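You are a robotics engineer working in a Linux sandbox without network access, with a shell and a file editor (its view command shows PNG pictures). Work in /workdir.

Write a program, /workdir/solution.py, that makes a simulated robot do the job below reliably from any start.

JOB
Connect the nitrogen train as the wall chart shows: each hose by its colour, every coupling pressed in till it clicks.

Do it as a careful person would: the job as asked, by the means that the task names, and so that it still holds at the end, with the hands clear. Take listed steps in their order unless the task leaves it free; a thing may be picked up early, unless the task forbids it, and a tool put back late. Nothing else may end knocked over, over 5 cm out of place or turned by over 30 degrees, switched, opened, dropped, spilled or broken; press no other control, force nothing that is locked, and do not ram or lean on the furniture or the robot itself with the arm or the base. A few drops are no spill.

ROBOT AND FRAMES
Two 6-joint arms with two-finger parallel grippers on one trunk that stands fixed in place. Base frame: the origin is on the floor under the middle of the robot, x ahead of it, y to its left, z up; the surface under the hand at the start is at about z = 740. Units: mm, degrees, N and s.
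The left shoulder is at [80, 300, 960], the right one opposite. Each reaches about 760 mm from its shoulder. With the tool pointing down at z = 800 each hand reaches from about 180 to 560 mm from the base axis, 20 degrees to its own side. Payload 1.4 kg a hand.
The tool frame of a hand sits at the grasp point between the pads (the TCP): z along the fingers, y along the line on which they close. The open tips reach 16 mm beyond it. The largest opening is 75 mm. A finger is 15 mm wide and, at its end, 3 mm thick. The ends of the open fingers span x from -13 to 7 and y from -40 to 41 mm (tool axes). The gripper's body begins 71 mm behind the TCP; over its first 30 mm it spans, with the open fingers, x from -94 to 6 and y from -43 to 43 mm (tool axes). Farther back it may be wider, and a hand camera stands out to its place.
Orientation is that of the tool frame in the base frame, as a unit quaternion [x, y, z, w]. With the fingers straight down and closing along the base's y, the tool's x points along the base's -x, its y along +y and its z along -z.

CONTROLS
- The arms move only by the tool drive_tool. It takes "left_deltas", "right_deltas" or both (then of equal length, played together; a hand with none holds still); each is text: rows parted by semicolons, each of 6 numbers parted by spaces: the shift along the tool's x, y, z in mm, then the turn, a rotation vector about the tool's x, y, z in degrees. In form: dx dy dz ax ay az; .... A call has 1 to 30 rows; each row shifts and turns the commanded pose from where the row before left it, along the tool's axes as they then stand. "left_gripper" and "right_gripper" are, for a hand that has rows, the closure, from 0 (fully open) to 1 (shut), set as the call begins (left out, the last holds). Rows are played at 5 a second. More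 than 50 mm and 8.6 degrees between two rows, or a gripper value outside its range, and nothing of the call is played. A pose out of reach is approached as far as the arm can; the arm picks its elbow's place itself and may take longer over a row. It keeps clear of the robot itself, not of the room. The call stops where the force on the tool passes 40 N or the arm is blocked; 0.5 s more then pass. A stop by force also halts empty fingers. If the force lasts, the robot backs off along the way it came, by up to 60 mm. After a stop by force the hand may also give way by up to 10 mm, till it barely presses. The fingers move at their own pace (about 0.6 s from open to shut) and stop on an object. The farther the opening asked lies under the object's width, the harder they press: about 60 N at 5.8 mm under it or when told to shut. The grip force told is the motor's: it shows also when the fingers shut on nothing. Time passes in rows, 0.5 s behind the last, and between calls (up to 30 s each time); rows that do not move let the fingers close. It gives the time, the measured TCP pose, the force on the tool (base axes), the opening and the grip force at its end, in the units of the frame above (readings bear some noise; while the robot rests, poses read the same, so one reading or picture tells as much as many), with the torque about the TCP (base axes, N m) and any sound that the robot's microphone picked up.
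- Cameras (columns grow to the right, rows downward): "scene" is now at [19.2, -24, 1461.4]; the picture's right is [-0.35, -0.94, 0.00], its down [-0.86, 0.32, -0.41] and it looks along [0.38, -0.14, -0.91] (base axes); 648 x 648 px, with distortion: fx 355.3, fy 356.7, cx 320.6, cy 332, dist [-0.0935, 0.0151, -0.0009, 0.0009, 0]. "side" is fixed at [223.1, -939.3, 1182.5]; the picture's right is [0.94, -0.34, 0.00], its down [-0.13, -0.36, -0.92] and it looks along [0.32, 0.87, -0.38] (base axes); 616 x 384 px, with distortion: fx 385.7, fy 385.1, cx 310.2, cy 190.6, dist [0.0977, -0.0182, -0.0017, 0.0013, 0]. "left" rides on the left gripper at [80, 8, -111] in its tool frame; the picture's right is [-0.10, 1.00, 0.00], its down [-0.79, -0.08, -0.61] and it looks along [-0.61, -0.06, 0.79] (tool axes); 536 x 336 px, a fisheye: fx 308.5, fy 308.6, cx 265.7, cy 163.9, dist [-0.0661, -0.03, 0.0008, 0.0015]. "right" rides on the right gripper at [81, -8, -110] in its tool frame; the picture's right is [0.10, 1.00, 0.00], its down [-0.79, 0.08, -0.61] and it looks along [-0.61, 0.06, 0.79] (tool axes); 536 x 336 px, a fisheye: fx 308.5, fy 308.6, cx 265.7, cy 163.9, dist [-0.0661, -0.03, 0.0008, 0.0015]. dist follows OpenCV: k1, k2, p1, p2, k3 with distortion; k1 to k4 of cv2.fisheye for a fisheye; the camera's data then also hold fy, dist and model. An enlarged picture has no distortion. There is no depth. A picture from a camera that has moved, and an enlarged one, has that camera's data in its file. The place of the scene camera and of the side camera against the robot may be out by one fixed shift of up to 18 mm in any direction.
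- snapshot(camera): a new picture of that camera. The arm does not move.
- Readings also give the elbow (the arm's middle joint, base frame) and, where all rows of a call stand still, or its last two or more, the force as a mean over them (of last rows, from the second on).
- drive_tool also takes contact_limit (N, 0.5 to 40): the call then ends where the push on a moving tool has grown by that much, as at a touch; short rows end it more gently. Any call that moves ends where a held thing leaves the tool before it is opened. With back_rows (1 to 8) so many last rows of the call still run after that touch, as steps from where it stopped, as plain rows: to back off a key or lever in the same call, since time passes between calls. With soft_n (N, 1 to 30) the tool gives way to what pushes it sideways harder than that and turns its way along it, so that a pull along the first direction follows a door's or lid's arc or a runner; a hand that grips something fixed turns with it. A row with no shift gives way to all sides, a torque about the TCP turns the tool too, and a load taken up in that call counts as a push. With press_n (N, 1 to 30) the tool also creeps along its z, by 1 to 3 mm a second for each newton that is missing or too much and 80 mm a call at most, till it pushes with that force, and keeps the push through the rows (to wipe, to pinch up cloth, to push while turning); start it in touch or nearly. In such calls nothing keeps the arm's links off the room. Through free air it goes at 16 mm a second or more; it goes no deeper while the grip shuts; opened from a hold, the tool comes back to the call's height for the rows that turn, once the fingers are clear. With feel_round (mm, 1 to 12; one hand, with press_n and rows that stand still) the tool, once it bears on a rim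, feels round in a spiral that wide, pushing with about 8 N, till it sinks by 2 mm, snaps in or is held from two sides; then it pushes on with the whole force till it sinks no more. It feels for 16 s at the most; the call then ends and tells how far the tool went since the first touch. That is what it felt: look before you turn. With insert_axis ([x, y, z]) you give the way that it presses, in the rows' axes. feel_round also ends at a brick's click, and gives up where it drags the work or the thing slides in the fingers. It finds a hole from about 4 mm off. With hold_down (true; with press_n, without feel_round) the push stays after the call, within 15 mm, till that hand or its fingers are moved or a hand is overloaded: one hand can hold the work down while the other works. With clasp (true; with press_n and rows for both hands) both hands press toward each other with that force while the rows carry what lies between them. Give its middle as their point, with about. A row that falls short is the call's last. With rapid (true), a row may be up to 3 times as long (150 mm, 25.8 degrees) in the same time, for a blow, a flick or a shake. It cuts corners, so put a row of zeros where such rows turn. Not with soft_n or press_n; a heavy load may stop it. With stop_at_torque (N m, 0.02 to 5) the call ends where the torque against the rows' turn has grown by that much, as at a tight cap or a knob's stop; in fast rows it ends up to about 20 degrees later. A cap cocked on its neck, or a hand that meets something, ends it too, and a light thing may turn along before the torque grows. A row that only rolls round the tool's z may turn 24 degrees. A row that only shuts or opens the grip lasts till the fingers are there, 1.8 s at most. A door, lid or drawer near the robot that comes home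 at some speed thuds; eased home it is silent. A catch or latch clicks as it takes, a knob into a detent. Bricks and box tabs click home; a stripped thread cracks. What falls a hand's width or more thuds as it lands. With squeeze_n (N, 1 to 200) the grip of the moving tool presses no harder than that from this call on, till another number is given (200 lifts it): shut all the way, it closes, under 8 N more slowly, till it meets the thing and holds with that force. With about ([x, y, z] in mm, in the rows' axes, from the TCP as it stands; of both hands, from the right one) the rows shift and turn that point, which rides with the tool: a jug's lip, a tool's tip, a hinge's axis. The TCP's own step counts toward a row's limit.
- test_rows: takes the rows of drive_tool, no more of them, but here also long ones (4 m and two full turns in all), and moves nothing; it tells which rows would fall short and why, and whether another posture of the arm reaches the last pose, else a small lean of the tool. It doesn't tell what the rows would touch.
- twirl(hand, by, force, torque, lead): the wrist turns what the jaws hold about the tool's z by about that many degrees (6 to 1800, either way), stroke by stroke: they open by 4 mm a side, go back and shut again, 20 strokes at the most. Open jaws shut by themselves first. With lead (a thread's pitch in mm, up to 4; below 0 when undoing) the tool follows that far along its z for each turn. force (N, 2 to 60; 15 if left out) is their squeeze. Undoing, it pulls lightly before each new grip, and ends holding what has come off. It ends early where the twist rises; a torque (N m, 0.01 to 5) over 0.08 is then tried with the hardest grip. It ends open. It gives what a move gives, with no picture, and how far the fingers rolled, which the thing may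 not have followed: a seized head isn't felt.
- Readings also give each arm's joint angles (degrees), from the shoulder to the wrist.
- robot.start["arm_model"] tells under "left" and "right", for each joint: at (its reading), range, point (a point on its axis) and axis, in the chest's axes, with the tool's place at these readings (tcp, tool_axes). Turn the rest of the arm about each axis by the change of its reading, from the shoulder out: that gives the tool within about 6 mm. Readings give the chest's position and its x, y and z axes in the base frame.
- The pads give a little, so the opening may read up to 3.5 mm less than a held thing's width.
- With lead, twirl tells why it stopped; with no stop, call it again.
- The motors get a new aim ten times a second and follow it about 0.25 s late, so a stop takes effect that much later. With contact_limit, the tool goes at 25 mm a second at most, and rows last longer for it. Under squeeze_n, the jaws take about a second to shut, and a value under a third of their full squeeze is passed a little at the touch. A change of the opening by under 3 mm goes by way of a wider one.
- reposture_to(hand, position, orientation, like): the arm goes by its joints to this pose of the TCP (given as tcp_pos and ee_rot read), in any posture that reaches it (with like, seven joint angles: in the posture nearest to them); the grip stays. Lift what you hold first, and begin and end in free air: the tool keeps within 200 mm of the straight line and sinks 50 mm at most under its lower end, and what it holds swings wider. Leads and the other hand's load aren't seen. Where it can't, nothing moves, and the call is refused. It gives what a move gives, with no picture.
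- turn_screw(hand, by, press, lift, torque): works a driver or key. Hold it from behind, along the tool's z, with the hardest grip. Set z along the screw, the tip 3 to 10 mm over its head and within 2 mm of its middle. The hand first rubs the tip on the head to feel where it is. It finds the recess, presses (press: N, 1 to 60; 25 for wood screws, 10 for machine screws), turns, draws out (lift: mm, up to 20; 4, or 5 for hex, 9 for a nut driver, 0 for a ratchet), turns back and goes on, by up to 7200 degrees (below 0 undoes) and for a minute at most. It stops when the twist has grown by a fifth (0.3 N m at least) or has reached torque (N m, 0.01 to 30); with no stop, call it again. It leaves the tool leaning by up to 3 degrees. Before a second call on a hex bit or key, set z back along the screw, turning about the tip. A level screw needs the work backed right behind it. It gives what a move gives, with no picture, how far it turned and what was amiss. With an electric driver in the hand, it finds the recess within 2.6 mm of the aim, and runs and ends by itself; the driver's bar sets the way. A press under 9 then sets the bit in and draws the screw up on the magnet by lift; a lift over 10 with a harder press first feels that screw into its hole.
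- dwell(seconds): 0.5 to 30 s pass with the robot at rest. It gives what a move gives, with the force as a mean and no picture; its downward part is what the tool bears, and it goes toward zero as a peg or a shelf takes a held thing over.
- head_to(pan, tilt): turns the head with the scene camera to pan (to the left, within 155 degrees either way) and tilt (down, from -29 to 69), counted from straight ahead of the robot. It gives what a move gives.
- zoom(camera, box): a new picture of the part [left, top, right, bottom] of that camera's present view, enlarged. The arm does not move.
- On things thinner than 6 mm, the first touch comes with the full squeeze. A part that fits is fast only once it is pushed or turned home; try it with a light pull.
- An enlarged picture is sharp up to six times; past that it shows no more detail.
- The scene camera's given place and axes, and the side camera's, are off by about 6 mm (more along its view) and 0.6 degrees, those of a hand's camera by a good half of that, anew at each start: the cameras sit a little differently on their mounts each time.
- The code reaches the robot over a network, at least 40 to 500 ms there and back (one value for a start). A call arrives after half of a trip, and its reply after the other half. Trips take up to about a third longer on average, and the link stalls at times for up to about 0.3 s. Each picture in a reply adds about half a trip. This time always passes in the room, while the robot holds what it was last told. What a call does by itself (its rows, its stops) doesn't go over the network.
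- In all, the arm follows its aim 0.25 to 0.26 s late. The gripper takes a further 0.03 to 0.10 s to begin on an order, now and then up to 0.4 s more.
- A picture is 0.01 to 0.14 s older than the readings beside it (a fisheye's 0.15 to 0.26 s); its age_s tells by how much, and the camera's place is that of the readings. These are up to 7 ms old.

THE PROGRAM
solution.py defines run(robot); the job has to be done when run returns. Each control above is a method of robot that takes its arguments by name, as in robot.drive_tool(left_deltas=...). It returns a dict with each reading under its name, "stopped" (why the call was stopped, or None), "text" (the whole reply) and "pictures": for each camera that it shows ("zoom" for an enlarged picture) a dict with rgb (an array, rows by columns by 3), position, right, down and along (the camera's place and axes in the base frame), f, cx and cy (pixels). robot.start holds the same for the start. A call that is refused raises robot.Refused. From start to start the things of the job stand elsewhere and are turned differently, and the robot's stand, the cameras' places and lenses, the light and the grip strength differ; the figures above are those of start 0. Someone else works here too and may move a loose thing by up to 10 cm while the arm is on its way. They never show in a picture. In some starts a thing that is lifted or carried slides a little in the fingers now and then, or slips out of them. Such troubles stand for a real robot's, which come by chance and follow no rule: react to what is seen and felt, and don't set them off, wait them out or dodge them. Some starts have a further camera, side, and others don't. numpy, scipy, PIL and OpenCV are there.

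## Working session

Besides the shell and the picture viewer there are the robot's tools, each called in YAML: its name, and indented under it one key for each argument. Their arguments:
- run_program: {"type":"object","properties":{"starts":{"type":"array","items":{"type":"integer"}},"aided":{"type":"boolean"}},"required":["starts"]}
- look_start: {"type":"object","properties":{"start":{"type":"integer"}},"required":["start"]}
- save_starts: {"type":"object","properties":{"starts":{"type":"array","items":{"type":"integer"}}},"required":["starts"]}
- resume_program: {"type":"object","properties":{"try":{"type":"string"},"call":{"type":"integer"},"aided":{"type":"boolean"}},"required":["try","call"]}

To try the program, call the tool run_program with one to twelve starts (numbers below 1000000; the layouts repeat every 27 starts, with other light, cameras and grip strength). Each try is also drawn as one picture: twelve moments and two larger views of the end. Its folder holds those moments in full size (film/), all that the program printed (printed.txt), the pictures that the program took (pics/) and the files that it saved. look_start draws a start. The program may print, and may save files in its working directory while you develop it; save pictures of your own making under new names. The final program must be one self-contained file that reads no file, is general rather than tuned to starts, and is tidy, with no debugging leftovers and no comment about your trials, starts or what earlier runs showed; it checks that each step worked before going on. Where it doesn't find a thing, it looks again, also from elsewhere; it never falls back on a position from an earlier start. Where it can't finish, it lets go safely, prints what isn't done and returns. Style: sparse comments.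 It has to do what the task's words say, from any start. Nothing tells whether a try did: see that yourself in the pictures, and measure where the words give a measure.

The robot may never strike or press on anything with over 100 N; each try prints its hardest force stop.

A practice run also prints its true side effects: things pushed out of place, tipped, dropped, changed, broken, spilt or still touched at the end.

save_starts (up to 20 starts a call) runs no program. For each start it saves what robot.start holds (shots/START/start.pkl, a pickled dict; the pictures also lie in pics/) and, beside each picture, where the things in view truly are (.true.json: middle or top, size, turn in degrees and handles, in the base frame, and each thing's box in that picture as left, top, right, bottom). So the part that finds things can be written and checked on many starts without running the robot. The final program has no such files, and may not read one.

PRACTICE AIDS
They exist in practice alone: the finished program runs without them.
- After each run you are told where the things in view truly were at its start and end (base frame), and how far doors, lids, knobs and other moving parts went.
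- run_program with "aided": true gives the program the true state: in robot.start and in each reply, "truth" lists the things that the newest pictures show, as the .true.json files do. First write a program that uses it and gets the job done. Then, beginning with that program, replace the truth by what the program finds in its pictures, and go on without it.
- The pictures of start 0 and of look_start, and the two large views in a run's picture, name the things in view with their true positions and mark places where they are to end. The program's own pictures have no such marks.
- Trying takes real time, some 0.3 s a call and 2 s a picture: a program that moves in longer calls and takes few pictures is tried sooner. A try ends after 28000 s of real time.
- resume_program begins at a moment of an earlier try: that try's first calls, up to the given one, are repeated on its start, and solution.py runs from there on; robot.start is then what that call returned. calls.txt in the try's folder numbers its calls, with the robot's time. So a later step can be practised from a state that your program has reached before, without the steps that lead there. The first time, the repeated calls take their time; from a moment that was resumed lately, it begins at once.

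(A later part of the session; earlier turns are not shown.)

```bash
cd /workdir && cat src/d_arm.py src/e_hand.py
```

```text
STIFFNESS = np.array([80.0, 80, 80, 10, 10, 10])
FRICTION = np.array([0.28, 0.7, 0.55, 0.55, 0.42, 0.42])
JOINTS, MOST_LOAD = [0, 1, 3, 4, 5, 6], 4.5
SPREAD = np.r_[[3.0] * 6, 20, 20, 8, 5, 5, 6, 3, 3, 6, 0.4, 0.4, 0.4]


def attitude(yaw, tilt):
    """Fingers pointing down, swung forward by tilt towards the heading yaw."""
    return rot([0, 0, yaw]) @ rot([0, 180 - tilt, 0])


class Link:
    """Calls the robot and keeps its newest readings and the sounds it heard."""

    def __init__(self, robot):
        self.robot, self.now, self.sounds = robot, robot.start, []

    def __call__(self, name, **arguments):
        reply = getattr(self.robot, name)(**arguments)
        if "left_tcp_pos" in reply:
            self.now = reply
        if reply.get("heard"):
            self.sounds.append(str(reply["heard"]))
        return reply

    def heard(self, *words):
        return any(word in sound for sound in self.sounds for word in words)

    def snapshot(self, camera):
        return View(self("snapshot", camera=camera)["pictures"][camera])

    def zoom(self, camera, whole, middle, half):
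        half = int(min(half, whole.w / 2, whole.h / 2))
        u, v = (int(np.clip(m, half, size - half)) for m, size in zip(middle, (whole.w, whole.h)))
        return View(self("zoom", camera=camera, box=[u - half, v - half, u + half, v + half])["pictures"]["zoom"])


class Arm:
    """One arm. chain() is the tool's pose as the motors tell it; tool() is the calibrated pose."""

    def __init__(self, link, side):
        self.link, self.side, self.sign = link, side, 1 if side == "left" else -1
        start = link.now
        model = start["arm_model"][side]
        chest = pose(np.array(start["chest axes"]).T, start["chest position"])
        self.zero, self.range = np.array(model["at"])[JOINTS], np.array(model["range"])[JOINTS]
        self.axes = unit(np.array(model["axis"])[JOINTS] @ chest[:3, :3].T)
        self.points = apply(chest, np.array(model["point"])[JOINTS])
        self.twists = np.zeros((6, 4, 4))
        for S, axis, point in zip(self.twists, self.axes, self.points):
            S[:3, :3], S[:3, 3] = np.cross(np.eye(3), axis), np.cross(point, axis)
        self.home = chest @ pose(Rotation.from_matrix(np.array(model["tool_axes"]).T).as_matrix(), model["tcp"])
        self.whole = View(start["pictures"][side])
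        self.given_mount = inv(self.home) @ self.whole.T
        self.errors, self.local, self.verdicts = np.zeros(len(SPREAD)), np.zeros(6), []
        self.rest = np.array([-47.0, -5, 100, 80, 90, 0])
        self.resync()

    def reading(self, name):
        return self.link.now[f"{self.side}_{name}"]

    def read_pose(self):
        return pose(Rotation.from_quat(self.reading("ee_rot")).as_matrix(), self.reading("tcp_pos"))

    def joints(self):
        return self.invert(self.read_pose(), np.array(self.reading("joint angles"))[JOINTS])[0]

    def resync(self):
        self.aim, self.load, self.pull, self.adrift = self.joints(), np.zeros(6), 0.0, True

    def anchor(self):
        """Makes the commanded pose known exactly. The hand has to be in free air."""
        if self.adrift:
            self.resync()
            T = self.chain(self.aim)
            self.link("reposture_to", hand=self.side, position=T[:3, 3].tolist(),
                      orientation=Rotation.from_matrix(T[:3, :3]).as_quat().tolist(), like=self.reading("joint angles"))
            self.adrift = False

    def links(self, q):
        angles = np.radians(q - self.zero)[..., None, None]
        turns = np.eye(4) + np.sin(angles) * self.twists + (1 - np.cos(angles)) * (self.twists @ self.twists)
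        for i in range(1, 6):
            turns[..., i, :, :] = turns[..., i - 1, :, :] @ turns[..., i, :, :]
        return turns

    def chain(self, q):
        return self.links(q)[..., 5, :, :] @ self.home

    def jacobian(self, q):
        """Millimetres and degrees of the tool for each degree of a joint."""
        links = self.links(q)
        axes = np.einsum("ijk,ik->ij", links[:, :3, :3], self.axes)
        points = np.einsum("ijk,ik->ij", links[:, :3, :3], self.points) + links[:, :3, 3]
        return np.vstack([np.radians(np.cross(axes, (links[5] @ self.home)[:3, 3] - points)).T, axes.T])

    def invert(self, T, q):
        for _ in range(25):
            miss = gap(self.chain(q), T)
            if np.abs(miss).max() < 0.005:
                return q, True
            J = self.jacobian(q)
            step = np.linalg.solve(J.T @ J + 1e-3 * np.eye(6), J.T @ miss)
            q = q + step / max(1, np.abs(step).max() / 20)
        return q, False

    def modelled(self, q, errors):
        T = self.chain(q + errors[:6]) @ pose(np.eye(3), errors[9:12])
        T[..., :3, 3] += errors[6:9]
        return T

    def mount(self, errors=None):
        errors = self.errors if errors is None else errors
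        return self.given_mount @ pose(rot(errors[15:18]), errors[12:15])

    def tool(self, q=None):
        return nudged(self.modelled(self.joints() if q is None else q, self.errors), self.local)

    def solve(self, T, near=None, margin=2.0):
        """The joint readings that put the tool at T, or None."""
        T = nudged(T, -self.local - np.r_[self.errors[6:9], 0, 0, 0]) @ pose(np.eye(3), -self.errors[9:12])
        if near is None:
            x, y = T[:2, 3] - self.points[0, :2]
            near = np.array([-self.sign * np.degrees(np.arctan2(y, x)), 15, 125, 30, 90, 0])
        q, found = self.invert(T, near)
        q = q - self.errors[:6]
        return q if found and np.all((q > self.range[:, 0] + margin) & (q < self.range[:, 1] - margin)) else None

    def rows(self, path, start):
        poses = self.chain(np.array([start, *path]))
        steps = [inv(a) @ b for a, b in zip(poses, poses[1:])]
        return "; ".join(" ".join(f"{x:.3f}" for x in [*T[:3, 3], *rotvec(T[:3, :3])]) for T in steps)

    def between(self, a, b, step=40.0, turn=7.0):
        """Joint values from a to b, at most a step and a turn of the tool apart."""
        poses = self.chain(np.linspace(a, b, 9))
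        longest = np.max([np.linalg.norm(gap(A, B).reshape(2, 3), axis=1) for A, B in zip(poses, poses[1:])], 0)
        return list(np.linspace(a, b, 1 + int(np.ceil(8 * max(longest[0] / step, longest[1] / turn, 0.01))))[1:])

    def play(self, waypoints, step=40.0, **options):
        """Commands the joints through the waypoints."""
        path = []
        for q in waypoints:
            q = np.clip(q, self.range[:, 0] + 0.3, self.range[:, 1] - 0.3)
            path += self.between(path[-1] if path else self.aim, q, step)
        for i in range(0, len(path), 30):
            reply = self.link("drive_tool", **{f"{self.side}_deltas": self.rows(path[i:i + 30], self.aim)}, **options)
            self.aim = path[i:i + 30][-1]
            if reply["stopped"] or "out of reach" in reply["text"]:
                self.resync()
                raise Trouble(f"the {self.side} arm: {reply['stopped'] or 'out of reach'}")

    def bending(self, q):
        """The degrees by which each joint yields to a newton along each axis."""
        return np.degrees(np.degrees(self.jacobian(q)[:3].T) / 1000 / STIFFNESS[:, None])

    def weigh(self):
        """Updates how far a load, such as a hose's pull, bends the joints beyond their friction, and its force."""
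        q = self.joints()
        lag = self.aim - q
        self.load = np.clip(self.load, lag - FRICTION, lag + FRICTION)
        self.pull = np.linalg.norm(np.linalg.lstsq(np.vstack([self.bending(q), 0.15 * np.eye(3)]),
                                                   np.r_[self.load, 0, 0, 0], rcond=None)[0])
        self.load *= min(1, MOST_LOAD / max(self.pull, 1e-6))

    def follow(self, path, step=40.0, **options):
        """Plays a path of joint values, leading each joint by its load and friction."""
        path = np.array([self.joints(), *path])
        lead = np.zeros(6)
        aims = []
        for a, b in zip(path, path[1:]):
            lead = np.clip(lead + 5 * (b - a) * FRICTION, -FRICTION, FRICTION)
            aims.append(b + lead + self.load)
        self.play(aims, step, **options)
        self.weigh()

    def straight(self, poses, step):
        """Joint values along straight lines from the tool's pose through the poses."""
        path, T = [self.joints()], self.tool()
        for goal in poses:
            d = gap(T, goal)
            count = int(np.ceil(max(np.linalg.norm(d[:3]) / step, np.linalg.norm(d[3:]) / 6, 0.1)))
            for share in np.linspace(0, 1, count + 1)[1:]:
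                path.append(self.solve(nudged(T, d * share), path[-1], margin=0.0))
                if path[-1] is None:
                    raise Trouble(f"the {self.side} arm can't follow its way")
            T = goal
        return path[1:]

    def move(self, *poses, step=25.0, **options):
        self.follow(self.straight(poses, step), 45.0, **options)

    def creep(self, T, gain):
        """A short move that learns the lag of each joint that slides, for the next move in the same direction."""
        start, load, path = self.joints(), self.load, self.straight([T], 2.5)
        self.follow(path, 45.0)
        q, way = self.joints(), path[-1] - start
        slid = (np.abs(way) > 0.25) & ((q - start) * np.sign(way) > 0.1)
        self.load = np.where(slid, load + gain * (path[-1] - q), self.load)

    def haul(self, poses, limit):
        """Moves through the poses stretch by stretch, and goes back if the load pulls harder than the limit."""
        path = [self.joints(), *self.straight(poses, 17)]
        for i in range(1, len(path), 5):
            self.follow(path[i:i + 5], 45.0)
            if self.pull > limit:
                self.load = np.zeros(6)
                self.play(path[i::-1], 25.0)
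                raise Trouble("the hose is caught")

    def settle(self, T, tolerance, point=(0, 0, 0), tries=8):
        """Works a point of the tool to its place in T, though the joints stick and slip. Returns the miss."""
        goal, extra = apply(T, point), np.zeros(6)
        for _ in range(tries):
            q = self.joints()
            here = self.tool(q)
            miss = goal - apply(here, point)
            if np.all(np.abs(miss) <= tolerance):
                break
            J = self.jacobian(q)
            J[:3] += np.radians(np.cross(J[3:].T, here[:3, :3] @ point)).T
            weights = 1 / np.r_[tolerance, 1.5, 1.5, 1.5]
            want = np.r_[miss, gap(here, T)[3:]] * weights
            step = min((self.fewest(J * weights[:, None], want, list(free)) for n in (1, 2, 3)
                        for free in combinations(range(6), n)), key=lambda option: option[0])[1]
            self.play([q + self.load + step + np.sign(step) * (0.8 * FRICTION + extra)])
            self.weigh()
            extra = np.where((step != 0) & ((self.joints() - q) * np.sign(step) < 0.1), extra + 0.1, 0)
        return apply(self.tool(), point) - goal

    @staticmethod
    def fewest(J, want, free):
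        """The expected miss and the step when only some joints move, each with its own scatter."""
        step = np.zeros(6)
        step[free] = np.linalg.lstsq(J[:, free], want, rcond=None)[0]
        return np.sum((J @ step - want) ** 2) + np.sum((0.2 * J[:, free]) ** 2), step

    def press(self, *stages):
        """Goes through stages (pose, force): the joints are led by as much as the force will bend them."""
        aims = []
        for T, force in stages:
            q = self.solve(T, self.joints(), margin=0.0)
            if q is None:
                raise Trouble(f"the {self.side} arm can't reach there")
            aims.append(q + self.load + self.bending(q) @ force)
        self.play(aims, 24.0)

    def aim_here(self):
        """Stops leading the joints, so that the hand stays put when it lets go of its load."""
        if np.abs(self.aim - self.joints()).max() > 1:
            self.play([self.joints()])
        self.load = np.zeros(6)

    def grip(self, opening, **options):
        self.play([self.aim] * 3, **{f"{self.side}_gripper": 1 - opening / 75}, **options)
        return self.reading("gripper_width")

    def spares_robot(self, T):
        """Whether the hand's camera stays clear of the robot's own platform with the tool at T."""
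        T = nudged(T, np.array([-6, 0, -4, 0, 0, 0]))
        camera = (T @ self.mount())[::2, 3]
        if camera[0] > 250:
            return True
        for known, clear in self.verdicts:
            if np.all(camera >= known - 1 if clear else camera <= known + 1):
                return clear
        path = [self.solve(raised(T, height)) for height in (120, 50, 0)]
        if any(q is None for q in path):
            return False
        clear = "fall short" not in self.link("test_rows", **{f"{self.side}_deltas": self.rows(path, self.aim)})["text"]
        self.verdicts.append((camera, clear))
        return clear


def fingertip(views, guess, side):
    """The pixel of a dark finger's tip, from the views that show it against a light ground, or None."""
    u, v = corner = np.round(guess).astype(int) - 22
    crops = np.array([view.rgb[v:v + 48, u:u + 45].max(2) for view in views], np.float32)
    weights = np.maximum(np.percentile(crops[:, 8:32], 40, (1, 2)) / np.percentile(crops[:, -4:], 8, (1, 2)) - 1.3, 0)
    if np.count_nonzero(weights) < 2:
        return None
    area = cv2.resize(np.average(crops, 0, np.minimum(weights, 0.5)), None, fx=4, fy=4, interpolation=cv2.INTER_CUBIC)
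    row, column = np.mgrid[-16:40, -36:37]
    wedge = np.float32((row < 0) | (side * column < -10 - 0.1 * row) | (side * column > 4 + 0.75 * row))
    match = cv2.matchTemplate(area, cv2.GaussianBlur(wedge, (0, 0), 2), cv2.TM_CCOEFF_NORMED)
    i, j = np.unravel_index(match.argmax(), match.shape)
    return corner + (np.array([j + 36, i + 18]) - 1.5) / 4 if match[i, j] > 0.85 else None


class Hand(Arm):
    """An arm that calibrates itself on the port rings and the fingertips that its camera sees."""

    def __init__(self, link, side):
        super().__init__(link, side)
        self.row, self.sightings, self.tips, self.finds = None, [], None, []

    def camera(self):
        return self.tool() @ self.mount()

    def snapshot(self):
        view = self.link.snapshot(self.side)
        view.T = self.camera()
        return view

    def zoom(self, point, half):
        """An enlarged picture round a point."""
        view = self.link.zoom(self.side, self.whole, self.whole.project(point, self.camera()), half)
        view.T = self.camera()
        return view

    def rings(self, view, band, least):
        y = apply(inv(self.row.T), view.T[:3, 3])[1]
        return ring_peaks([view], self.row.face(y + 300, PORT_Z + band, 600, 2 * band), least)[0]

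    def match(self, spots, reach):
        """Pairs ring sightings with ports, allowing for a common shift along the row."""
        shifts = (spots[:, None] - self.row.ports) @ self.row.left
        best = (0.0, [], [])
        for i, j in np.argwhere(np.abs(shifts) < reach):
            room = 4 + 0.002 * reach * np.abs((spots - spots[i]) @ self.row.left)
            which, ports = np.nonzero(np.abs(shifts - shifts[i, j]) < room[:, None])
            best = max(best, (len(which) - 0.9 * abs(shifts[i, j]) / reach, which, ports), key=lambda b: b[0])
        return best[1:]

    def refit(self):
        q, ports, pixels = (np.concatenate(part) for part in zip(*self.sightings))

        def misfit(errors):
            mount = self.mount(errors)
            T = self.modelled(q, errors) @ mount
            rings = self.whole.pixels(np.einsum("nij,ni->nj", T[:, :3, :3], ports - T[:, :3, 3])) - pixels
            tips = self.whole.project(self.tips[0], mount) - self.tips[1]
            rings = rings / (1 + (rings ** 2).sum(1, keepdims=True) / 2) ** 0.25
            return np.r_[rings.ravel(), 5 * tips.ravel(), errors / SPREAD]

        fit = least_squares(misfit, self.errors, x_scale=SPREAD)
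        self.errors = fit.x
        return np.median(np.abs(fit.fun[:2 * len(q)]))

    def note(self, q, view, spots, reach):
        which, ports = self.match(spots, reach)
        if len(which):
            self.sightings.append((np.tile(q, (len(which), 1)), self.row.ports[ports], view.project(spots[which])))
        return len(which)

    def calibrate(self, shots):
        """Fits the arm's errors to snapshots, given as (joint readings, view), taken with open fingers."""
        y = self.reading("gripper_width") / 2 + 1.6
        tips = np.array([[7, y, 16], [7, -y, 16]])
        views = [view for _, view in shots]
        pixels = [fingertip(views, self.whole.project(tip, self.given_mount), np.sign(tip[1])) for tip in tips]
        if pixels[0] is None or pixels[1] is None:
            return False
        self.tips, self.errors = (tips, np.array(pixels)), np.zeros(len(SPREAD))
        for band, reach, least, fewest in ((80, 60, 0.72, 3), (35, 20, 0.8, 1)):
            self.sightings = []
            for q, view in shots:
                view.T = self.modelled(q, self.errors) @ self.mount()
                spots = self.rings(view, band, least)
                if len(spots) >= fewest:
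                    self.note(q, view, spots, reach)
            if len(self.sightings) < 3:
                return False
            misfit = self.refit()
        return misfit < 1.0 and len(self.sightings) >= 4

    def locate(self):
        """Corrects the tool's pose here by the rings in view."""
        self.local = np.zeros(6)
        view = self.snapshot()
        spots = self.rings(view, 25, 0.82)
        if self.note(self.joints(), view, spots[np.abs(spots[:, 2] - PORT_Z) < 7], 7):
            self.refit()
            _, ports, pixels = self.sightings[-1]
            T, mount = self.tool(), self.mount()
            self.local = least_squares(
                lambda d: np.r_[(view.project(ports, nudged(T, d) @ mount) - pixels).ravel() / 0.5,
                                d / [1, 1, 1, 0.2, 0.2, 0.2]], self.local, loss="soft_l1").x
            view.T = self.camera()
        return view
```

```bash
cd /workdir && cat src/f_grasp.py src/g_plan.py
```

```text
TILT, APEX, CARRY_Z = 44.0, np.array([7.0, 0, 16]), PORT_Z + 27
SLEEVE, NUT = -3.0, 12.0
FINGER = np.array([[x, 0.0, z] for z in range(16, -72, -8) for x in np.linspace(7, -13 - 0.93 * (16 - z), 2 + (16 - z) // 8)])
BODY = np.array([[x, y, z] for y in (-45, 0, 45) for x, z in
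                 ((7, -71), (-45, -71), (-94, -71), (-94, -101), (-125, -150), (-125, -210))]
                + [[x, y, z] for x in (62, 98) for y in (-28, 0, 28) for z in (-96, -126)], float)


def outline(opening):
    """Points on the hand's surface, in the tool's frame."""
    thickness = 3 + 0.3 * (16 - FINGER[:, 2:])
    return np.vstack([BODY] + [FINGER + [0, side, 0] * (opening / 2 + share * thickness)
                               for side in (1, -1) for share in (0, 1)])


def holding(tilt, turn=0.0):
    """The tool's pose in the level frame of the place that it grasps."""
    R = attitude(turn, tilt)
    lead = 8 * max(0, 1 - (tilt / TILT) ** 2)
    return pose(R, [0, 0, -5.0] - rot([0, 0, turn]) @ [lead, 0, 0] - R @ APEX)


def stiffness(free):
    """A measure of how hard a hose resists a push, so far from the coupling that holds it."""
    return 0.2 + (45 / np.maximum(free, 15)) ** 3


@dataclass
class Grasp:
    """Shut fingers come down at the offset sweep and push hanging hoses aside; they leave by the offset retreat."""

    hand: Hand
    coupling: Coupling
    station: float
    frame: np.ndarray
    tilt: float = TILT
    turn: float = 0.0
    opening: float = 30.0
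    cost: float = 0.0
    sweep: complex = None
    retreat: complex = 0j

    def tool(self, offset=0j, height=0.0):
        return self.frame @ shift(offset.real, offset.imag, height) @ holding(self.tilt, self.turn)

    def held(self):
        """The coupling's pose in the tool's frame, once the pads have squared it up."""
        return inv(self.frame @ holding(self.tilt, 180 * round(self.turn / 180))) @ self.coupling.T

    def on_hose(self):
        return self.station < -COLLAR


class Layout:
    """What one look at the bench tells about the room for the hands."""

    def __init__(self, bench, hoses, wanted):
        self.bench, self.row, self.hoses, self.wanted = bench, bench.row, hoses, wanted
        for upper, lower in permutations(hoses.values(), 2):
            if upper.loose:
                upper.rest_on(lower)
        self.taken = [end.port for hose in hoses.values() for end in hose.ends if end.port is not None]

    def clearance(self, T, opening):
        """The hand's least distance from the boxes, their columns and the couplings in their ports."""
        points = apply(inv(self.row.T) @ T, outline(opening))
        gaps = [np.min(-points[points[:, 2] < 950, 0], initial=99)]
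        low = points[points[:, 2] < PORT_Z + 12]
        for y in self.row.y[self.taken]:
            gaps.append(np.min(np.maximum(-low[:, 0] - 38, np.abs(low[:, 1] - y) - 9), initial=99))
        return min(gaps)

    def reaches(self, hand, T, opening):
        return (self.clearance(T, opening) > 4 and hand.solve(T, margin=3) is not None
                and hand.solve(raised(T, 55), margin=3) is not None and hand.spares_robot(T))

    def serves(self, hand, port):
        return all(hand.solve(self.row.before(port, ahead, up) @ shift(SLEEVE) @ holding(TILT), margin=5) is not None
                   for ahead, up in ((-15, 0), (40, 30)))

    def apart_from(self, end):
        """Each hose with a mask of its points, but for the stretch that follows this end."""
        return [(hose, hose.from_end(end) > 140 if end in hose.ends else np.ones(len(hose.line), bool))
                for hose in self.hoses.values()]

    def obstacles(self, end):
        """A picture of what lies on the bench besides this end."""
        image = np.zeros(self.bench.hoses.shape, np.float32)
        for hose, mask in self.apart_from(end):
            uv = np.int32(8 * self.bench.pixels(flat(hose.points)))
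            for i in np.flatnonzero(mask[1:] & mask[:-1] & (hose.points[1:, 2] < 755)):
                cv2.line(image, uv[i], uv[i + 1], 1, 5, shift=3)
            for other in hose.loose:
                if other is not end:
                    corners = apply(other.T, [[-HEX, -8, 0], [COLLAR, -8, 0], [COLLAR, 8, 0], [-HEX, 8, 0]])
                    cv2.fillConvexPoly(image, np.int32(8 * self.bench.pixels(flat(corners))), 2, shift=3)
        return image

    def clutter(self, image, frames, tilt, opening):
        """The area of other things where the fingers come down and close, for each (x, y, heading)."""
        length, width = 7 if tilt > 35 else 11, opening / 2 + 4.5
        return self.bench.sample(image, frames, patch((-length, length), (-width, width))).mean(1) * 4 * length * width

    def ways_in(self, end, frame, station, opening):
        """Ways past the hoses that hang over a grasp: cost, sweep and retreat."""
        parts = [(hose.points[mask], hose.free[mask]) for hose, mask in self.apart_from(end)]
        points, free = (np.concatenate(part) for part in zip(*parts))
        points, free = flat(apply(inv(frame), points[points[:, 2] >= 755])), free[points[:, 2] >= 755]

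        def retreat(start):
            nose = TIP + 8 - station
            over = (points - start)[(np.abs((points - start).imag) < 14) & (np.abs((points - start).real - nose / 2) < nose / 2)]
            return start.imag * 1j + min(start.real, 0) - np.max(nose - over.real, initial=0)

        length, width = 16, opening / 2 + 11
        if not np.any((np.abs(points.real) < length) & (np.abs(points.imag) < width)):
            return [(0.1 * abs(retreat(0j)), None, retreat(0j))]
        ways = []
        for way in np.exp(1j * np.radians(np.arange(0, 360, 30))):
            lead = next((s for s in range(0, 50, 8) if np.abs(points - 5 - s * way).min() > 16), None)
            if lead is not None:
                turned, depth = points / way, length * abs(way.real) + width * abs(way.imag)
                pushed = ((np.abs(turned.imag) < length * abs(way.imag) + width * abs(way.real))
                          & (turned.real < lead) & (turned.real > -depth))
                push = np.max((turned.real[pushed] + depth) * stiffness(free[pushed]), initial=0)
                ways.append((4 + push + 0.1 * (lead + abs(retreat(lead * way))), lead * way, retreat(lead * way)))
        return sorted(ways, key=lambda option: option[0])[:4]

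    def grasps(self, end, hands, stations, tilts, turns, tried):
        """The grasps that look possible, the best first."""
        hose, image, found = self.hoses[end.colour], self.obstacles(end), []
        for station in stations:
            frame = hose.frame(end, station)
            if end.score == 0 and hose.showing_at(flat(frame[:3, 3])) < 0.5:
                continue
            ways = {opening: self.ways_in(end, frame, station, opening) for opening in (15, 22, 25, 32, 36)}
            for tilt, turn in product(tilts, turns):
                openings = (22, 15) if station < -COLLAR else (32, 25) if turn % 180 == 0 else (36,)
                place = [*frame[:2, 3], np.angle(flat(frame[:3, 0]), deg=True) + turn]
                area, opening = min((self.clutter(image, place, tilt, opening)[0] + 6 * i, opening)
                                    for i, opening in enumerate(openings))
                cost = area + 0.3 * abs(wrap(2 * turn)) + 0.4 * abs(station - SLEEVE) + 0.1 * abs(tilt - TILT)
                found += [Grasp(hand, end, station, frame, tilt, turn, opening,
                                cost + extra - 0.02 * hand.sign * end.place[1], sweep, retreat)
                          for hand in hands for extra, sweep, retreat in ways[opening]
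                          if sweep is None or station > -30 or hose.height(end, station) < 753]
        for grasp in found:
            for earlier in tried:
                if np.linalg.norm(earlier.frame[:3, 3] - grasp.frame[:3, 3]) < 35:
                    apart = np.linalg.norm(gap(earlier.tool(), grasp.tool()) / [8, 8, 8, 14, 14, 14])
                    grasp.cost += (30 if earlier.hand is grasp.hand else 15) * np.exp(-apart ** 2 / 2)
        for grasp in sorted(found, key=lambda g: g.cost):
            stops = [(grasp.tool(offset, height), opening) for offset, height, opening in
                     ((0j, 0, grasp.opening), (grasp.sweep, 17, 0), (grasp.retreat or None, 4, 15)) if offset is not None]
            if grasp.cost < 150 and all(self.reaches(grasp.hand, *stop) for stop in stops):
                yield grasp


class Planner(Layout):
    """Chooses the next move so that the hoses stay untangled and their loose ends within reach."""

    def __init__(self, bench, hoses, wanted, hands, tried):
        super().__init__(bench, hoses, wanted)
        self.hands, self.tried = hands, tried
        self.open = [colour for colour, hose in hoses.items() if hose.loose]
        self.over = {(a, b): [i for i, _ in hoses[a].crossings(hoses[b])] for a, b in permutations(hoses, 2)}

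    def pairs(self, colour):
        """The loose ends of a hose, each with its port."""
        return list(zip(self.hoses[colour].loose, (port for port in self.wanted[colour] if port not in self.taken)))

    def way(self, end, port):
        return np.array([flat(end.place), self.bench.apparent(self.row.before(port, 30)[:3, 3])])

    def crosses(self, end, way, hose):
        """How often an end that takes a way passes over a hose, or in front of its tips."""
        line = hose.line
        if end in hose.ends:
            line = line[hose.from_end(end) > 120]
        tips = [flat(other.place) + flat(self.row.inward) * np.array([30, 200]) for other in hose.loose if other is not end]
        return sum(len(meetings(way, part)) for part in [line, *tips])

    def hooked(self, end, port):
        """Whether this end will be carried over a hose that it runs under."""
        return any(self.over[colour, end.colour] and self.crosses(end, self.way(end, port), hose)
                   for colour, hose in self.hoses.items() if colour != end.colour)

    def room(self, end, port):
        """How far a port lies to this end's own side of its partner; with too little room the hose gets twisted."""
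        hose = self.hoses[end.colour]
        return hose.side(end) * (self.row.y[port] - self.row.along(hose.partner(end).place))

    def dragged(self, end, port):
        """About where the partner of this end will lie once this one is plugged in."""
        room = self.room(end, port)
        aside = -self.hoses[end.colour].side(end) * np.clip(room + 20, 80, 150)
        return flat(self.row.before(port, 60 if room > 150 else 40, aside=aside)[:3, 3])

    def arch(self, colour):
        """The line of a hose once it is plugged in."""
        if colour in self.hoses and not self.hoses[colour].loose:
            return flat(self.hoses[colour].points)
        a, b = self.row.y[list(self.wanted[colour])]
        angles = np.linspace(0, np.pi, 80)
        across, out = np.sign(np.cos(angles)) * np.abs(np.cos(angles)) ** 0.83, np.abs(np.sin(angles)) ** 0.83
        x, y = -37 - max(40, 219 - 0.51 * abs(a - b)) * out, (a + b + (a - b) * across) / 2
        return flat(apply(self.row.T, lifted(np.r_[a * 1j - 10, x + 1j * y, b * 1j - 10], 0)))

    def overhang(self, colour, places):
        """How much a hose, once plugged in, will hinder grasps at these places."""
        arch = self.arch(colour)
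        free = np.minimum(np.abs(arch - arch[0]), np.abs(arch - arch[-1])) - 27
        return (np.maximum(32 - np.abs(places[:, None] - arch), 0) * stiffness(free + 15)).max(1)

    def hindrance(self, colour, earlier):
        """The cost of plugging a hose after the earlier ones and before the rest."""
        pairs, cost, hooks = self.pairs(colour), 0, Counter()
        for other in earlier:
            first, last = self.wanted[other]
            within = inside(self.arch(other), [flat(end.place) for end, _ in pairs], self.row.inward) > -10
            leaving = [port for (_, port), inner in zip(pairs, within) if inner and not first < port < last]
            hooks.update(leaving)
            cost += (15 if within.all() and len(leaving) == 1 else 60) * bool(leaving)
        starts = []
        for end, port in pairs:
            places = np.array([flat(end.place), self.dragged(end, port)])[:len(pairs)]
            starts.append(40 * hooks[port] * (len(pairs) - 1) + min(30, max(0, 40 - self.room(end, port)))
                          + sum(np.minimum(self.overhang(other, places), 60).sum() for other in earlier))
        for other in set(self.open) - earlier - {colour}:
            if self.over[other, colour]:
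                cost += 15 + 80 * any(self.crosses(end, self.way(end, port), self.hoses[other]) for end, port in pairs)
        return cost + min(starts)

    def ranking(self):
        """For each open hose, the cost of the best order that begins with it."""
        @cache
        def rest(done):
            return {colour: self.hindrance(colour, done) + min(rest(done | {colour}).values(), default=0)
                    for colour in self.open if colour not in done}

        return rest(frozenset(self.hoses) - set(self.open))

    def for_plugging(self, end, port):
        hands = [hand for hand in self.hands if self.serves(hand, port)]
        stations = (SLEEVE, -6.0, 1.0) if end.score else ()
        return next(((grasp, port) for grasp in self.grasps(end, hands, stations, (TILT,), (0, 18, -18), self.tried)), None)

    def for_pressing(self, end):
        hands = [hand for hand in self.hands if self.serves(hand, end.port)]
        hands.sort(key=lambda hand: -hand.sign * end.place[1])
        return Grasp(hands[0], end, SLEEVE, end.T @ shift(SLEEVE)) if hands else None

    def for_shifting(self, end, port, beside=None, loop=None):
        """A grasp, and a place from where the end is easier to plug in, or one inside the loop of another hose."""
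        stations = ((SLEEVE, NUT) if end.score else ()) + (-26, -45, -70, -100)
        spots = self.spots(end, port, beside, loop)
        for grasp in islice(self.grasps(end, self.hands, stations, (TILT, 30, 15, 0), (0, 20, -20, 180), self.tried), 12):
            for T in spots:
                if self.reaches(grasp.hand, T @ inv(grasp.held()), grasp.opening):
                    return grasp, T
        return None

    def spots(self, end, port, beside, loop):
        """Places to lay an end at, the best first. They keep to its own side of its partner and of the port beside."""
        hose = self.hoses[end.colour]
        partner = hose.partner(end).place
        turns = (0, 20, -20) if loop is None else (0, 20, -20, 40, -40)
        frames = np.array([[*apply(self.row.T, [-ahead, self.row.along(end.place) + y, 0])[:2], self.row.yaw + turn]
                           for ahead in range(55, 200, 12) for y in range(-168, 170, 12) for turn in turns])
        places, image = flat(frames), self.obstacles(end)
        way, y = np.abs(places - flat(end.place)), self.row.along(lifted(places, 0))
        cost = (self.clutter(image, frames - [3, 0, 0], TILT, 44) + 0.3 * np.abs(frames[:, 2] - self.row.yaw) + 0.25 * way
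                + 0.5 * self.bench.sample(image, frames, patch((-40, TIP), (-8, 8), 2)).mean(1) * 1100
                + 0.08 * np.abs(places - flat(self.row.ports[port])) + 50 * (way < 25)
                + np.maximum(0, np.abs(places - flat(partner)) - 230)
                + 1.5 * np.maximum(0, 40 - hose.side(end) * (y - self.row.along(partner))))
        if beside is not None:
            cost += 3 * np.maximum(0, 55 - hose.side(end) * (y - self.row.y[beside]))
        if loop is None:
            cost += 2 * np.maximum(0, 370 - frames[:, 0])
            cost += sum(self.overhang(colour, places) * (0.3 if colour in self.open else 1)
                        for colour in self.hoses if colour != end.colour)
        else:
            along = np.exp(1j * np.radians(frames[:, 2]))
            depth = np.min([inside(loop.line, places + s * along, self.row.inward) for s in (-35, 0, TIP)], 0)
            cost += 8 * np.maximum(0, 14 - depth) + 1000 * (depth < 0)
        order = np.argsort(cost)[:200]
        for i in order:
            way = np.array([flat(end.place), places[i]])
            cost[i] += 60 * sum(self.crosses(end, way, other) for other in self.hoses.values()
                                if other is not loop and not (other is hose and hose.upper_end() is end))
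        hands = [hand for hand in self.hands if self.serves(hand, port)]
        spots = (level([*frames[i, :2], AXIS_Z], frames[i, 2]) for i in order[np.argsort(cost[order])] if cost[i] < 1000)
        return list(islice((T for T in spots if loop or any(self.reaches(hand, T @ shift(SLEEVE) @ holding(TILT), 32)
                                                            for hand in hands)), 25))

    def links(self):
        """The ends that are to be laid into another hose's loop, to free two hoses that are hooked into each other."""
        for a, b in permutations(self.hoses, 2):
            upper, lower = self.hoses[a], self.hoses[b]
            over, under = self.over[a, b], [i for _, i in lower.crossings(upper)]
            if len(over) == len(under) == 1 and len(upper.loose) == len(lower.loose) == 2:
                for end, port in self.pairs(a):
                    lengths = upper.from_end(end)
                    way = np.array([flat(end.place), lower.line[len(lower.line) // 4:-len(lower.line) // 4].mean()])
                    if lengths[over[0]] < lengths[under[0]] and not self.crosses(end, way, upper):
                        yield lengths[over[0]], end, port, lower

    def threading(self, grasp, port):
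        """Poses that lead a coupling nose first past its port, so that its hose runs through without hooking."""
        end = grasp.coupling
        if not (self.hooked(end, port) or grasp.sweep is not None):
            return []
        hose = self.hoses[end.colour]
        y, goal = self.row.along(end.place), self.row.y[port]
        slack = 285 - self.room(end, port) if len(hose.loose) == 1 else 15
        sign = np.sign(goal - y)
        if abs(goal - y) < 45:
            return []
        for beyond, turn in ((60, 62), (40, 62), (40, 50), (20, 50), (0, 40), (0, 25)):
            far = goal + sign * np.clip(slack, 0, beyond)
            poses = [level(apply(self.row.T, [-ahead, aside, CARRY_Z]), self.row.yaw + sign * turn)
                     for ahead, aside in ((np.clip(self.row.ahead(end.place), 75, 100), y + 25 * sign), (75, far))]
            if all(self.clearance(T @ inv(grasp.held()), 15) > 4 and grasp.hand.solve(T @ inv(grasp.held()), margin=4) is not None
                   for T in poses):
                return poses
        return []

    def lift(self, grasp, z):
        """The poses by which a coupling comes out from under hanging hoses and up to a height."""
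        poses = [grasp.tool(grasp.retreat, 4) @ grasp.held()]
        back = max(0, 65 - self.row.ahead(poses[0][:3, 3])) if z > PORT_Z else 0
        return poses + [nudged(poses[0], np.r_[(z - poses[0][2, 3]) * UP - back * self.row.inward, 0, 0, 0])]

    def route_to_port(self, grasp, port):
        return [*self.lift(grasp, CARRY_Z), *self.threading(grasp, port),
                self.row.before(port, 30, CARRY_Z - PORT_Z), self.row.before(port, 26, -6)]

    def route_to_spot(self, grasp, spot):
        way = np.linspace(flat(grasp.coupling.place), flat(spot[:3, 3]), 12)[:, None]
        hanging = np.concatenate([hose.points[mask & (hose.points[:, 2] >= 755)]
                                  for hose, mask in self.apart_from(grasp.coupling)])
        z = CARRY_Z if np.any(np.abs(way - flat(hanging)) < 35) else AXIS_Z + 24
        return [*self.lift(grasp, z), raised(spot, z - AXIS_Z), raised(spot, 2)]

    def options(self, colour):
        """The cost of each way to go on with a hose, and the function that works it out."""
        hose, pairs = self.hoses[colour], self.pairs(colour)
        upper = hose.upper_end()
        for (end, port), other in zip(pairs, pairs[::-1]):
            cost, room = 0, self.room(end, port)
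            if len(pairs) == 2:
                place = np.array([self.dragged(end, port)])
                cost = (80 * (upper not in (None, end)) + 70 * self.hooked(end, port) + 0.3 * np.clip(55 - room, 0, 200)
                        + sum(min(self.overhang(done, place)[0], 40) for done in self.hoses if done not in self.open))
            yield cost + 120 * (room < 25), partial(self.for_plugging, end, port)
            if room < 25 and upper is None:
                yield cost + 25, partial(self.for_shifting, *other, beside=port)
            else:
                yield cost + 35, partial(self.for_shifting, end, port)

    def next_move(self, setbacks):
        """A grasp and its goal, which is a port or a place on the bench; or None."""
        for _, end, port, loop in sorted(self.links(), key=lambda link: link[0]):
            if setbacks[end.colour] < 1.5 and (move := self.for_shifting(end, port, loop=loop)):
                return move
        ranks = self.ranking()
        for colour in sorted(ranks, key=lambda c: ranks[c] + 25 * setbacks[c] + 100 * len(self.hoses[c].loose)):
            best, least = None, np.inf
            for cost, plan in sorted(self.options(colour), key=lambda option: option[0]):
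                if cost - 5 < least and (move := plan()) and cost + move[0].cost < least:
                    best, least = move, cost + move[0].cost
            if best:
                return best
        return None
```

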